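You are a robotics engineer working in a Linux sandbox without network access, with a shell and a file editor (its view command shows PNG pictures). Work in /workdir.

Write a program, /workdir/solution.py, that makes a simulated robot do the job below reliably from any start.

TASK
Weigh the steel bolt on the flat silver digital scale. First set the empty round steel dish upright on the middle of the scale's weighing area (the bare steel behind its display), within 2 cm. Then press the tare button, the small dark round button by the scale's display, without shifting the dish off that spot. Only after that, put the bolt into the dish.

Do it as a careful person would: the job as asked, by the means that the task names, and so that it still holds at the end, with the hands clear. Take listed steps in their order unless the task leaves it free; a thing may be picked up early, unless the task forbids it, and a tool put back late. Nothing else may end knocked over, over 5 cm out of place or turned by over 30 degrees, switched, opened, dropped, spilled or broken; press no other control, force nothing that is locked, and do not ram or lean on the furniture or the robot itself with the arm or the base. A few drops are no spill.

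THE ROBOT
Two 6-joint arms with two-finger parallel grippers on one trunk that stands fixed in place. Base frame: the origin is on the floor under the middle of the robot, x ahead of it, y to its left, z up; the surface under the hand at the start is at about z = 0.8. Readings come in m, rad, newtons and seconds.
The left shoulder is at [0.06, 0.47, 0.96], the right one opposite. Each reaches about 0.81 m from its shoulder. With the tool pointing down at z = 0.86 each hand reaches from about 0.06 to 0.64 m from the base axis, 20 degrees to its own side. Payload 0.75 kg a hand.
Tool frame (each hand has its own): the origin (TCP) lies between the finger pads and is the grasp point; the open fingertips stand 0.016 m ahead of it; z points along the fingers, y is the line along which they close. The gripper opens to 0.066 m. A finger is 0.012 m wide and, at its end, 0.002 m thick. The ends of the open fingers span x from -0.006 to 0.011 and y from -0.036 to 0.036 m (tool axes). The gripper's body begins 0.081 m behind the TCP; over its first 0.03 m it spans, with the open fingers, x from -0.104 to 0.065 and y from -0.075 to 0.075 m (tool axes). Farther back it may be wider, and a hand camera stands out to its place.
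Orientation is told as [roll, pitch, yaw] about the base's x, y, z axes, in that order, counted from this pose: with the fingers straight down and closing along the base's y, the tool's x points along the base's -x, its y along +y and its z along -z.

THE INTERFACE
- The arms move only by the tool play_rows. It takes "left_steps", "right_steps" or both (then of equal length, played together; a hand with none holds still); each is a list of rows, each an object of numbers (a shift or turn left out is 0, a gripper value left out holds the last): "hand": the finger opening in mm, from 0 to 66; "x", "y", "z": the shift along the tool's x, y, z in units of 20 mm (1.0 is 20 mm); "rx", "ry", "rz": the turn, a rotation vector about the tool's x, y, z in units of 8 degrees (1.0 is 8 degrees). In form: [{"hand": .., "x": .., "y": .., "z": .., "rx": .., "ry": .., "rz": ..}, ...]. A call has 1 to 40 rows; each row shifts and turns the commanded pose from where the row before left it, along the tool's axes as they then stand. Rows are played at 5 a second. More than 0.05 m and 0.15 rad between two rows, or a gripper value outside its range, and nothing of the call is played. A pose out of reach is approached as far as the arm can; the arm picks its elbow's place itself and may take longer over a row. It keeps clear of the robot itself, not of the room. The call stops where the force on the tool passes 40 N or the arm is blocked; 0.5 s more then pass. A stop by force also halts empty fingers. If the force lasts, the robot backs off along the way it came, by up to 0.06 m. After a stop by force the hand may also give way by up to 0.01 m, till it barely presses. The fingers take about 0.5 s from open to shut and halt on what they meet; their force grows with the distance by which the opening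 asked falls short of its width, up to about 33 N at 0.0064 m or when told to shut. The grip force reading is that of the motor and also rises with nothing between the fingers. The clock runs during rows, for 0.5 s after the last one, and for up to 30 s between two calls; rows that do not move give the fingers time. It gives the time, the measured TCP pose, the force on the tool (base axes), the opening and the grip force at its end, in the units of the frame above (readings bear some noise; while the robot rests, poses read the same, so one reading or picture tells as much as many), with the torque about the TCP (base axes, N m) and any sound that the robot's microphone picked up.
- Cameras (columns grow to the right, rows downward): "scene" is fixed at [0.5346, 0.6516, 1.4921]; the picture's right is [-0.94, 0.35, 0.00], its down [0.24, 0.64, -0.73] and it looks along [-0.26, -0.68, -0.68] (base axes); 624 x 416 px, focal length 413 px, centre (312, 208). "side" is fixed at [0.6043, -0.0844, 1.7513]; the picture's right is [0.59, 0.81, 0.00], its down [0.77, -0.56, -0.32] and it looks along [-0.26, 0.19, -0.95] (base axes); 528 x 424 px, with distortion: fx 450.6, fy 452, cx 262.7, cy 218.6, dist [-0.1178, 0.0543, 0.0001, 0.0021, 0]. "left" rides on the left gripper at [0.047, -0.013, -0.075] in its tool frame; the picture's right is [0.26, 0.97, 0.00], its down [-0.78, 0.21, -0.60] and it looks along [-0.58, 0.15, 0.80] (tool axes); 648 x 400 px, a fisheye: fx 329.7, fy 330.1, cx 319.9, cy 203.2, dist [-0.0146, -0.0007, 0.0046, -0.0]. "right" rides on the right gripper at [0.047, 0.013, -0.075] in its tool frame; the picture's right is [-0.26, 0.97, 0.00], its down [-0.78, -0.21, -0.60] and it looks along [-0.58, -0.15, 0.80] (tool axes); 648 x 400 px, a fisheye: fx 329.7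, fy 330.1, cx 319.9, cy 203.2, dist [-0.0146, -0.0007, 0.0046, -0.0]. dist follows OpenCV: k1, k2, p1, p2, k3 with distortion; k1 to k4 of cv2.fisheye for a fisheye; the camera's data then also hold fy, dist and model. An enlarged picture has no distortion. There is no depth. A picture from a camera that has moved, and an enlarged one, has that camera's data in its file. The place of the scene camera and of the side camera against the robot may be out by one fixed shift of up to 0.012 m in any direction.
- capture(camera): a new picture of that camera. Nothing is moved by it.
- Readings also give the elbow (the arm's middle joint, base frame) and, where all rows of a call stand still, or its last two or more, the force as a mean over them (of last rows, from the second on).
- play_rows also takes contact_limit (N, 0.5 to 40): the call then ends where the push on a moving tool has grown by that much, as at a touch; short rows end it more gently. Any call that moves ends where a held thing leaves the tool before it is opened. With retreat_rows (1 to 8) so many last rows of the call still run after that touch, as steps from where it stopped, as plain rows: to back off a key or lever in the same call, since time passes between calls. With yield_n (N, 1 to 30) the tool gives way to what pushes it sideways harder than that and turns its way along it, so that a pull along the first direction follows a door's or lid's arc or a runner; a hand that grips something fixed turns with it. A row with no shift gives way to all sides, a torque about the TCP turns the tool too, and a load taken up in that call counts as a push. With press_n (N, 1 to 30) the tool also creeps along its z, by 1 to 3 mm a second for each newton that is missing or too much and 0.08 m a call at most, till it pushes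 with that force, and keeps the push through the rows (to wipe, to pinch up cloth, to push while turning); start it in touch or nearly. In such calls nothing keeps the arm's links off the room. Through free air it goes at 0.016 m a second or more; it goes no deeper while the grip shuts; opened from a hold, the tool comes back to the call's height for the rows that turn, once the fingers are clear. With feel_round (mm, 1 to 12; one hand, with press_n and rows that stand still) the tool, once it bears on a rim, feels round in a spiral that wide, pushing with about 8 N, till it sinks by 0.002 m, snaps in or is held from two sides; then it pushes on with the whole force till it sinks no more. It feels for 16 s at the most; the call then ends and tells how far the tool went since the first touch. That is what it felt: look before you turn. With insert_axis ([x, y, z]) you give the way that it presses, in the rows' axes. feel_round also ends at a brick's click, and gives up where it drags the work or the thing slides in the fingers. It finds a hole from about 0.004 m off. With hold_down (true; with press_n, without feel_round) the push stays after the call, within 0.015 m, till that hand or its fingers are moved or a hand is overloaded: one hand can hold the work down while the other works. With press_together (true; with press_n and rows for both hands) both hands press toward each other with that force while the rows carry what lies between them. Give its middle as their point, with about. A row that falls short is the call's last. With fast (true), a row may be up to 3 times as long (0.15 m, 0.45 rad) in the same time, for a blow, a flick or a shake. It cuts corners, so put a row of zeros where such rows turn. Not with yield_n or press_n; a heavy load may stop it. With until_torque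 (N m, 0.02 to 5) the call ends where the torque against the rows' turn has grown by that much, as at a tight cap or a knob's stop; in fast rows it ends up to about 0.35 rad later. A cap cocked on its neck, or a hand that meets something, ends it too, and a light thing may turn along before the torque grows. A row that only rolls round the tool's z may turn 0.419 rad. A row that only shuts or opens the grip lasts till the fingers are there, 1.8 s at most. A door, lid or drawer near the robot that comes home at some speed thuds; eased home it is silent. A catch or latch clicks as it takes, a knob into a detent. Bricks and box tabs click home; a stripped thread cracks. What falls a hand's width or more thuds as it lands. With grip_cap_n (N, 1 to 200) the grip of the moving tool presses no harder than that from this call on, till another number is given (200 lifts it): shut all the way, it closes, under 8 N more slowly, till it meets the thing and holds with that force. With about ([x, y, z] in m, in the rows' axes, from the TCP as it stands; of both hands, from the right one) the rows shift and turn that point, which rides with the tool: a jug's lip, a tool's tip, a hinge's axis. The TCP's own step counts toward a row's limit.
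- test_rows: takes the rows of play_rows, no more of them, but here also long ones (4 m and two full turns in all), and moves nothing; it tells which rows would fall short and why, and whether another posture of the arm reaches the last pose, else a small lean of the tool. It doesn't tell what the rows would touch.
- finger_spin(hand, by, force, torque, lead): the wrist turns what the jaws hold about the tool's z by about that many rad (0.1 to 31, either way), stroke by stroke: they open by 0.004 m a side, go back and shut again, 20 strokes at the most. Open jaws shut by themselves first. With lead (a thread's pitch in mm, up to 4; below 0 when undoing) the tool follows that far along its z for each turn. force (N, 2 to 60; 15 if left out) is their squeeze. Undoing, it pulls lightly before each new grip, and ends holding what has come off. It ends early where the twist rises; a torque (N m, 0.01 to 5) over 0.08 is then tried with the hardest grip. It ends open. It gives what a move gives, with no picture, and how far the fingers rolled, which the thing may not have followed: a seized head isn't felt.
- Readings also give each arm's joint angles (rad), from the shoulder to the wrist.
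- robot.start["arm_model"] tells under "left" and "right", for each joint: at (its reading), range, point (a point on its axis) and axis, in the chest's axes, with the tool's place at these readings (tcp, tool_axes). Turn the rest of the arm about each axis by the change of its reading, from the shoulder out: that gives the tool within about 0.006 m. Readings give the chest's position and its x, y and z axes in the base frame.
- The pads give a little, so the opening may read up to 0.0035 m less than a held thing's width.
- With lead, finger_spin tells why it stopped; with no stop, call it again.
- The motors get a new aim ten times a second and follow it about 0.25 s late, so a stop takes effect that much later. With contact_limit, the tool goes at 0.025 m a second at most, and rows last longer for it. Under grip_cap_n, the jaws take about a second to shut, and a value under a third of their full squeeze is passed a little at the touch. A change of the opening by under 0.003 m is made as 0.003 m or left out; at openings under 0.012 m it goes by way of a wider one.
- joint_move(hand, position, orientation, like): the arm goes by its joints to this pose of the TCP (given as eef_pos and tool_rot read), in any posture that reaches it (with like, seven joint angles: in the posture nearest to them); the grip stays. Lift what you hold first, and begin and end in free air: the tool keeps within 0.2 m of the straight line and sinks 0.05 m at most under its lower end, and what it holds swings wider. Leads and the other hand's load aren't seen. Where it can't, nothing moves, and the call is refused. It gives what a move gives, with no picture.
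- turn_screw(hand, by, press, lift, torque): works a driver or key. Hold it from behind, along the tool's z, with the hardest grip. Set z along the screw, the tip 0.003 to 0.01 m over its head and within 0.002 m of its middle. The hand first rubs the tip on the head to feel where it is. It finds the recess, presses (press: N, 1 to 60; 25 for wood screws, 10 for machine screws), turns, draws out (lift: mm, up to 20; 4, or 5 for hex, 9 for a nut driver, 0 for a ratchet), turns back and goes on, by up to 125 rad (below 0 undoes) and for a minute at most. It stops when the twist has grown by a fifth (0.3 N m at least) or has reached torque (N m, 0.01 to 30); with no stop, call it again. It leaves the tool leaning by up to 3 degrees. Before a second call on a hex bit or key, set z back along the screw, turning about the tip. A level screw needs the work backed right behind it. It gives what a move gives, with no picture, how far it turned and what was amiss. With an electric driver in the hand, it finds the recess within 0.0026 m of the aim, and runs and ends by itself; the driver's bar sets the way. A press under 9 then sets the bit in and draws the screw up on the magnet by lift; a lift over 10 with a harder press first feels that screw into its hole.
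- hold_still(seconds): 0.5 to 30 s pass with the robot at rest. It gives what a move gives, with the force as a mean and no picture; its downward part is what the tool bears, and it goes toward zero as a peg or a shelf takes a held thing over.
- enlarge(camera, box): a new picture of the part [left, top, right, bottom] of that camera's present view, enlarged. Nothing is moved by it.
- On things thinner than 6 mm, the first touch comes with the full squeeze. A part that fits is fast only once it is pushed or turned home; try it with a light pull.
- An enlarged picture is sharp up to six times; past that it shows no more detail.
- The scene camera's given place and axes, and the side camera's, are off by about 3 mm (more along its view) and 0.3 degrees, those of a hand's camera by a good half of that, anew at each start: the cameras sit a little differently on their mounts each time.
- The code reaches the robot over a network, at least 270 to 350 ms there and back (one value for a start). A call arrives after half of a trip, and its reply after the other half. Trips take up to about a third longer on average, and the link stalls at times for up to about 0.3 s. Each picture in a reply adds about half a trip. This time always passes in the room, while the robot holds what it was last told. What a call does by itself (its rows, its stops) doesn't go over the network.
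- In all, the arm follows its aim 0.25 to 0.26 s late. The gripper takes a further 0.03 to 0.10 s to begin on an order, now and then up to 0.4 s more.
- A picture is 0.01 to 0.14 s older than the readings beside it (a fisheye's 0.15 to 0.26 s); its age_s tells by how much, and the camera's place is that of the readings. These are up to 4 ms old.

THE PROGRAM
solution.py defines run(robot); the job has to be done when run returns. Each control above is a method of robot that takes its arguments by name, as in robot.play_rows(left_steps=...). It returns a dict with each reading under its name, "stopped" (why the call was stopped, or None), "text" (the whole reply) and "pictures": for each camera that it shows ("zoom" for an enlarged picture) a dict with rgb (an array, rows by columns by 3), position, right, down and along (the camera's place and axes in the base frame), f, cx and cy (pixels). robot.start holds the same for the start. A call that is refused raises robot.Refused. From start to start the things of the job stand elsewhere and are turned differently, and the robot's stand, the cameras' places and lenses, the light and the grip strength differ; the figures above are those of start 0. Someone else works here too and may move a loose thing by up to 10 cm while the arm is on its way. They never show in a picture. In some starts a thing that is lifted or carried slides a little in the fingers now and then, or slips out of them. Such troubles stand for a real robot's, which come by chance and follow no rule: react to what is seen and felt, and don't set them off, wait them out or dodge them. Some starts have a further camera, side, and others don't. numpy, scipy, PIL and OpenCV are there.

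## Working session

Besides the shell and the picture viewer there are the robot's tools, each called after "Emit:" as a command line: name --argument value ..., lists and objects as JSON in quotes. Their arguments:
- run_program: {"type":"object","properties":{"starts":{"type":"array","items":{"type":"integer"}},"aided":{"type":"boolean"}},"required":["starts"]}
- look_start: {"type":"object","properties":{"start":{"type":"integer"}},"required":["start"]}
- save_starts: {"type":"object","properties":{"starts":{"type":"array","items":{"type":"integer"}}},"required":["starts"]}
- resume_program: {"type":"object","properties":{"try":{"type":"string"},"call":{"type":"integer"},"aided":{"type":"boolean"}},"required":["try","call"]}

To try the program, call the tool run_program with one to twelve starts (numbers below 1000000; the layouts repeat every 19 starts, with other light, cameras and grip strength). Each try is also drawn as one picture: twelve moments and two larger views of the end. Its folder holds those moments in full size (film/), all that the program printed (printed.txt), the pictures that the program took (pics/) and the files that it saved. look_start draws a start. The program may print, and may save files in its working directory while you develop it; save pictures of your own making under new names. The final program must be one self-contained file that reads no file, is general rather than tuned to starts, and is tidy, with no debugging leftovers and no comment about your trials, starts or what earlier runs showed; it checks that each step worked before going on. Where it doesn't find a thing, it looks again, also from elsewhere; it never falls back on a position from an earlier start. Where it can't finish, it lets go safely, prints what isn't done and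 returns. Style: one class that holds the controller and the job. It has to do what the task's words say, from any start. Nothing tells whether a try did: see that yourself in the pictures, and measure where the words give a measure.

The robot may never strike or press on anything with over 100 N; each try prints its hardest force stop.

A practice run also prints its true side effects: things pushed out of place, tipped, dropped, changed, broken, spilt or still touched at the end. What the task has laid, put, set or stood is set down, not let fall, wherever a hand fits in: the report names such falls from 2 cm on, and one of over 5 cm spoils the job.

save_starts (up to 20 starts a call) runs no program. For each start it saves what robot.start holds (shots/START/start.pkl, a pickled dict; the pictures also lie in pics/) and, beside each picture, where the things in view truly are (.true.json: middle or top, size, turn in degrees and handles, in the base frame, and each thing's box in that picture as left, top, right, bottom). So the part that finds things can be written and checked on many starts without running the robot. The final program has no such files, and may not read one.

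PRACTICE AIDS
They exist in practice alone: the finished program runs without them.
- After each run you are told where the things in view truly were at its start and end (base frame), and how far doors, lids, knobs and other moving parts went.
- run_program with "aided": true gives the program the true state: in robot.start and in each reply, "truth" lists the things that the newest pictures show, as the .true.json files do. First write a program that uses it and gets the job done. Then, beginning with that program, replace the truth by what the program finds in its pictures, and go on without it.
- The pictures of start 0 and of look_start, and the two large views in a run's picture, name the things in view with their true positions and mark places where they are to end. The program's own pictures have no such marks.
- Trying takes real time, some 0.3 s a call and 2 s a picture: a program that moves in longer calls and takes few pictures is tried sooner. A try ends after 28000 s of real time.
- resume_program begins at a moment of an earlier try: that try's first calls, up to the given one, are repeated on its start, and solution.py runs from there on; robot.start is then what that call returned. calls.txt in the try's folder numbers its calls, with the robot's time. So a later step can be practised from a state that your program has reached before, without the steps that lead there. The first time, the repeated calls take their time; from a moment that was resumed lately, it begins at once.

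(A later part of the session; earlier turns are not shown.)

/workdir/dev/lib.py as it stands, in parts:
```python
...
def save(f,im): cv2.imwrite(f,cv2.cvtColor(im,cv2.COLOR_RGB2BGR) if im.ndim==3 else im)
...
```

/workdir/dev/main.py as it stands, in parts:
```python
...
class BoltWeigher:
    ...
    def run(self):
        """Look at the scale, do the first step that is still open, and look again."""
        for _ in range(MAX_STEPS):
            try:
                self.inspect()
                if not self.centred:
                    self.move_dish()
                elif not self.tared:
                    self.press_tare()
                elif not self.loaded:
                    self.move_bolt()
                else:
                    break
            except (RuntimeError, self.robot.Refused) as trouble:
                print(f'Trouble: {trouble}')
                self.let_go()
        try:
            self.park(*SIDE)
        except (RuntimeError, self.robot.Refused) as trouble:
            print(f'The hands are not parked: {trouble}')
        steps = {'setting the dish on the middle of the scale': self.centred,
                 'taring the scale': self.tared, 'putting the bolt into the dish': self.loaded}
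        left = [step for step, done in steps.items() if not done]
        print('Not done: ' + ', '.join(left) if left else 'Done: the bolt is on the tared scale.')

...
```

View /workdir/dev/m2.png

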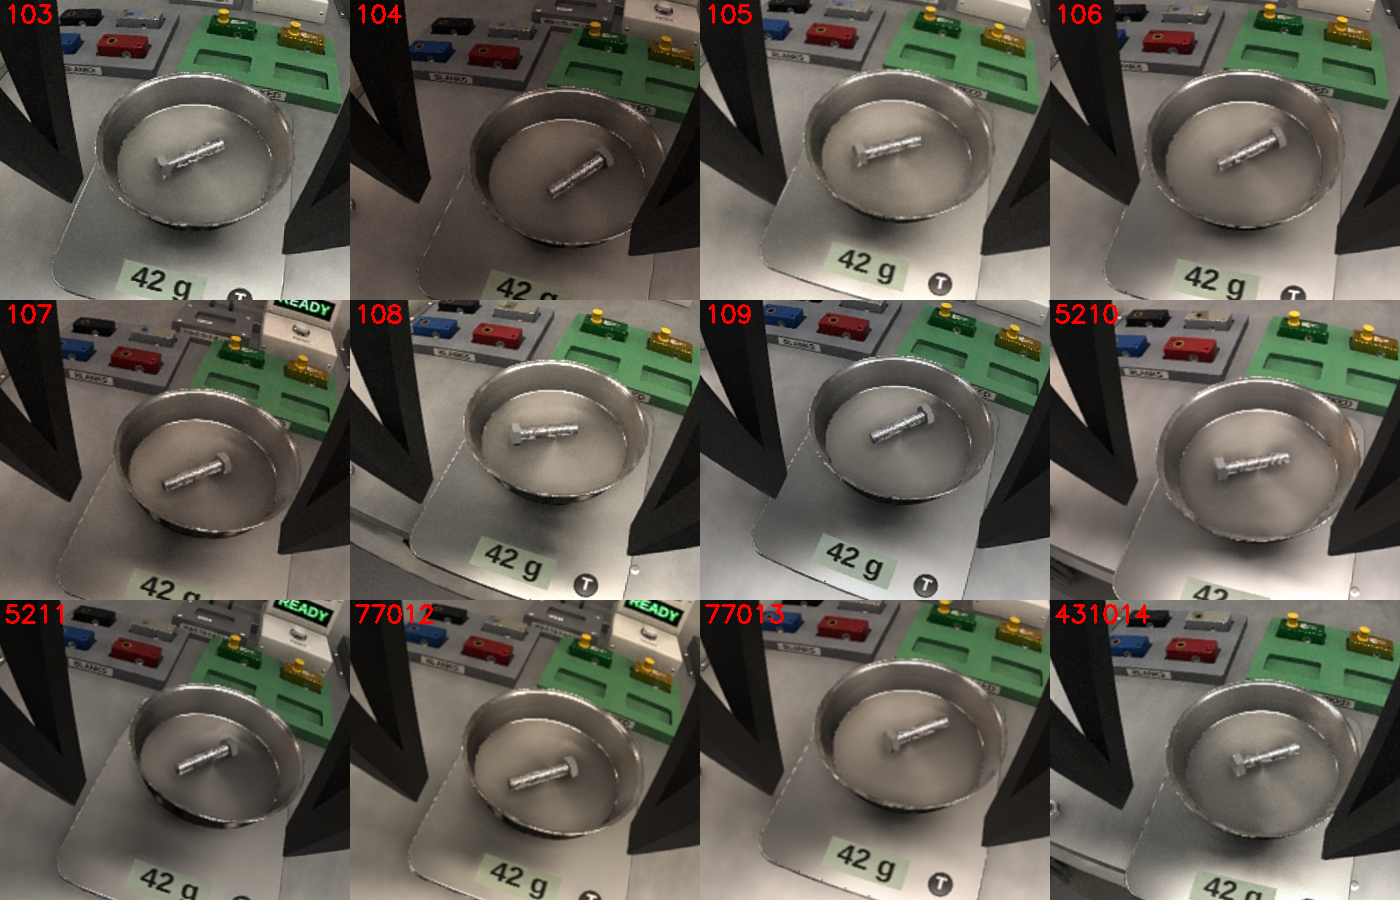

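View /workdir/runs/018_start108/film.png

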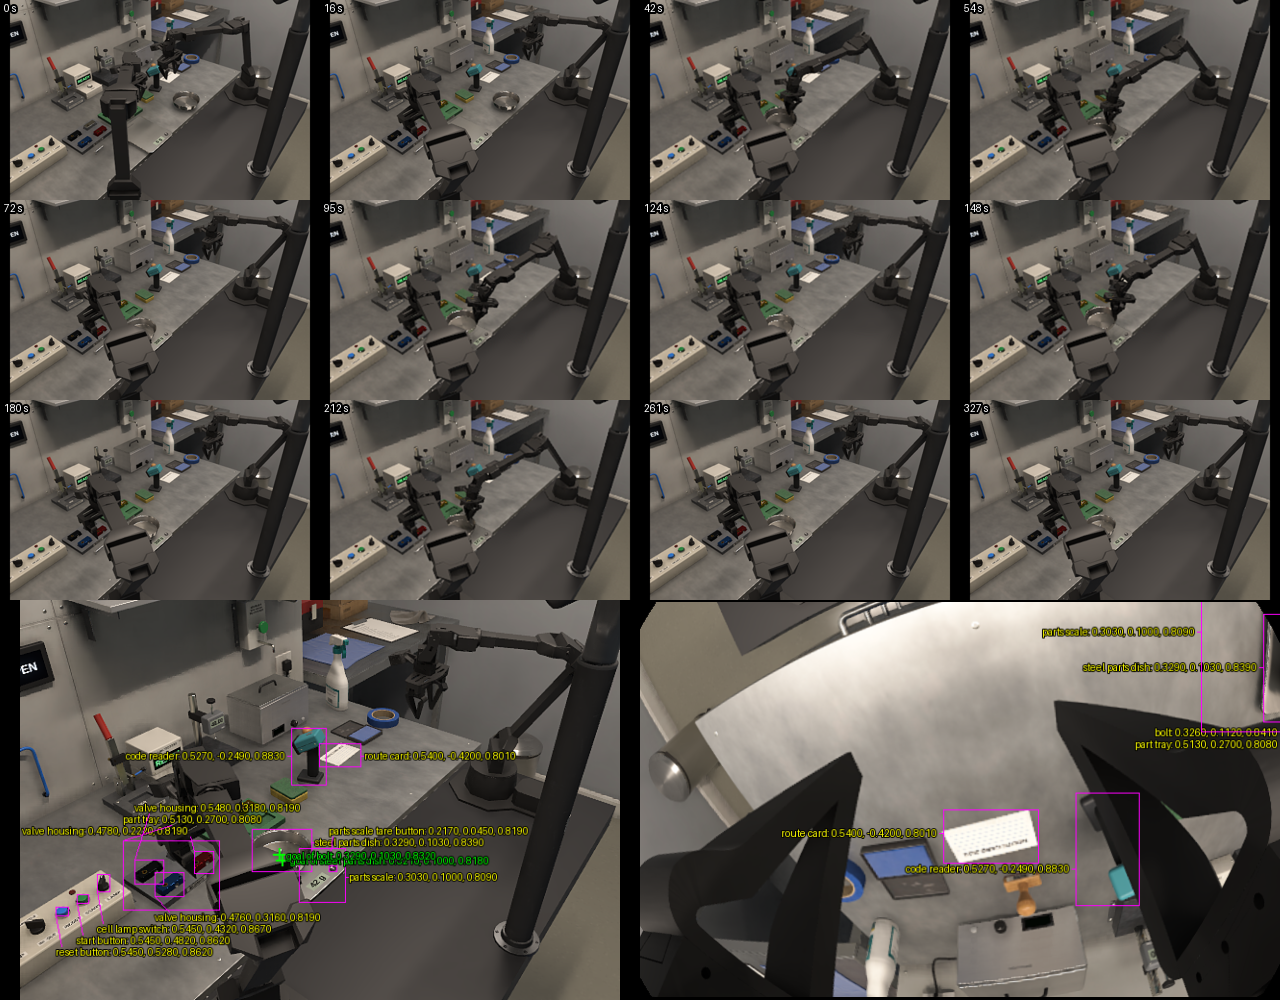

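```bash
cd /workdir; cat runs/018_start108/pics/047_right.json | head -c 900; echo; python3 - <<'E'
from PIL import Image
import numpy as np,cv2
d='runs/018_start108/pics/'
t=[]
for n in ('047','085','124','159'):
    im=cv2.rotate(np.array(Image.open(d+n+'_right.png').convert('RGB')),cv2.ROTATE_180)[:,100:548].copy()
    cv2.putText(im,n,(4,22),0,0.8,(255,0,0),2); t.append(im)
Image.fromarray(np.vstack([np.hstack(t[:2]),np.hstack(t[2:])])).save('dev/m2.png')
E
```

```text
{"position": [0.1322, 0.0737, 1.0472], "right": [0.0971, 0.9807, 0.17], "down": [0.7543, -0.184, 0.6303], "along": [0.6494, 0.067, -0.7575], "f": 329.7, "cx": 319.9, "cy": 203.2, "fy": 330.1, "dist": [-0.0146, -0.0007, 0.0046, -0.0], "model": "fisheye", "age_s": 0.241}
```

View /workdir/dev/m2.png

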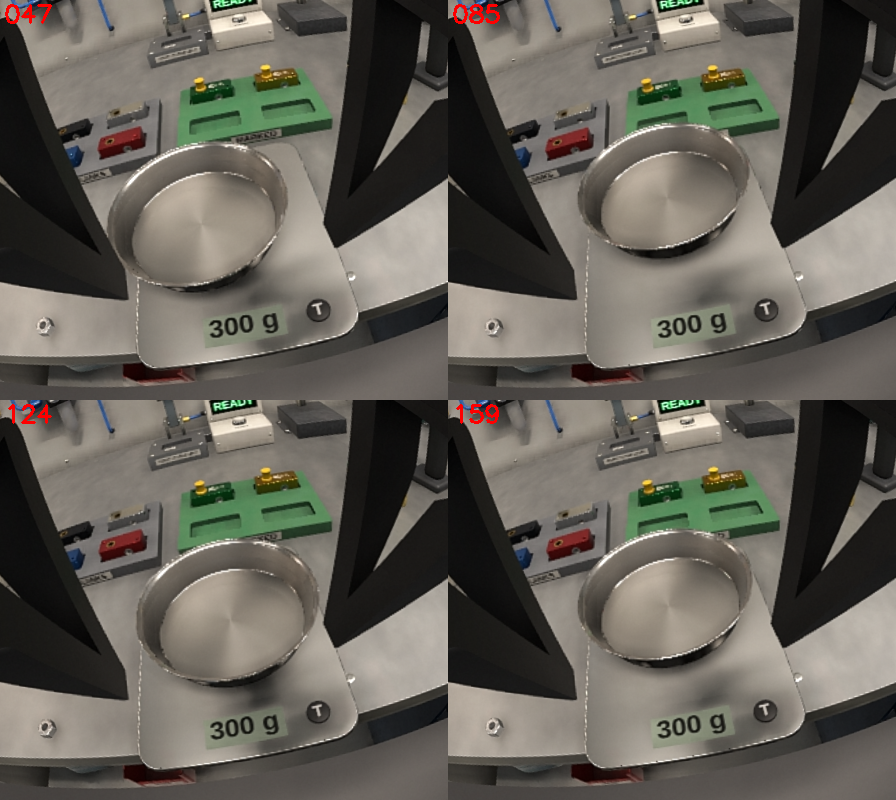

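```bash
cd /workdir; cmp solution.py runs/017_start91/solution.py && cmp solution.py runs/018_start108/solution.py && echo same; for d in runs/017_start* runs/018_start*; do echo "$(basename $d) right-pics=$(ls $d/pics | grep -v '^000' | grep -c '_right.png') $(grep -h Trouble $d/printed.txt | sed 's/Trouble: //; s/; the commanded.*//; s/stopped in row [0-9]* //' | tr '\n' '|')"; done; ls runs/018_start5210/pics | grep png | tr '\n' ' '; echo
```

```text
same
017_start100 right-pics=9 (right hand): the held thing left the tool|
017_start101 right-pics=12 the dish is no longer where it was|
017_start102 right-pics=9 the dish is no longer where it was|
017_start91 right-pics=6 
017_start92 right-pics=9 the bolt is no longer where it was|
017_start93 right-pics=6 
017_start94 right-pics=6 
017_start95 right-pics=9 the dish is no longer where it was|
017_start96 right-pics=6 
017_start97 right-pics=9 (right hand): the held thing left the tool|
017_start98 right-pics=6 (left hand): the held thing left the tool|
017_start99 right-pics=6 
018_start103 right-pics=6 the bolt is no longer where it was|
018_start104 right-pics=6 
018_start105 right-pics=6 
018_start106 right-pics=6 the bolt is no longer where it was|
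018_start107 right-pics=9 the dish is no longer where it was|
018_start108 right-pics=15 
018_start109 right-pics=6 
018_start431014 right-pics=9 the dish is no longer where it was|
018_start5210 right-pics=12 the dish is no longer where it was|(right hand): the held thing left the tool|
018_start5211 right-pics=9 
018_start77012 right-pics=6 
018_start77013 right-pics=6 
000_left.png 000_right.png 000_scene.png 000_side.png 004_scene.png 006_right.png 009_scene.png 011_right.png 014_right.png 018_right.png 020_scene.png 022_right.png 025_right.png 041_right.png 044_scene.png 046_right.png 049_right.png 063_scene.png 079_right.png 081_right.png 101_right.png 103_scene.png 105_left.png 106_zoom.png 109_left.png 110_zoom.png 112_left.png 113_zoom.png 132_left.png 150_left.png 151_zoom.png 
```

```bash
cd /workdir; for s in 017_start92 017_start101 018_start5211; do echo $s; ls runs/$s/pics | grep png | grep -v '^000' | sed 's/.png//' | tr '\n' ' '; echo; done
```

```text
017_start92
004_scene 006_right 009_scene 011_right 014_right 028_scene 044_right 047_right 064_right 067_scene 069_left 070_zoom 073_left 074_zoom 076_left 078_zoom 082_left 083_zoom 084_zoom 085_zoom 088_scene 090_right 091_zoom 094_right 095_zoom 096_side 098_right 099_zoom 103_left 104_zoom 106_left 107_zoom 110_left 111_zoom 129_left 145_left 146_zoom 
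017_start101
004_scene 006_right 009_scene 011_right 014_right 018_right 020_scene 022_right 025_right 039_scene 056_right 059_scene 061_right 064_right 093_right 095_right 113_right 115_scene 117_left 118_zoom 120_left 121_zoom 124_left 125_zoom 144_left 164_left 165_zoom 
018_start5211
004_scene 006_right 009_scene 011_right 014_right 028_scene 040_right 043_scene 045_right 048_right 077_right 079_right 100_right 103_scene 105_left 106_zoom 109_left 110_zoom 112_left 113_zoom 132_left 152_left 153_zoom 
```

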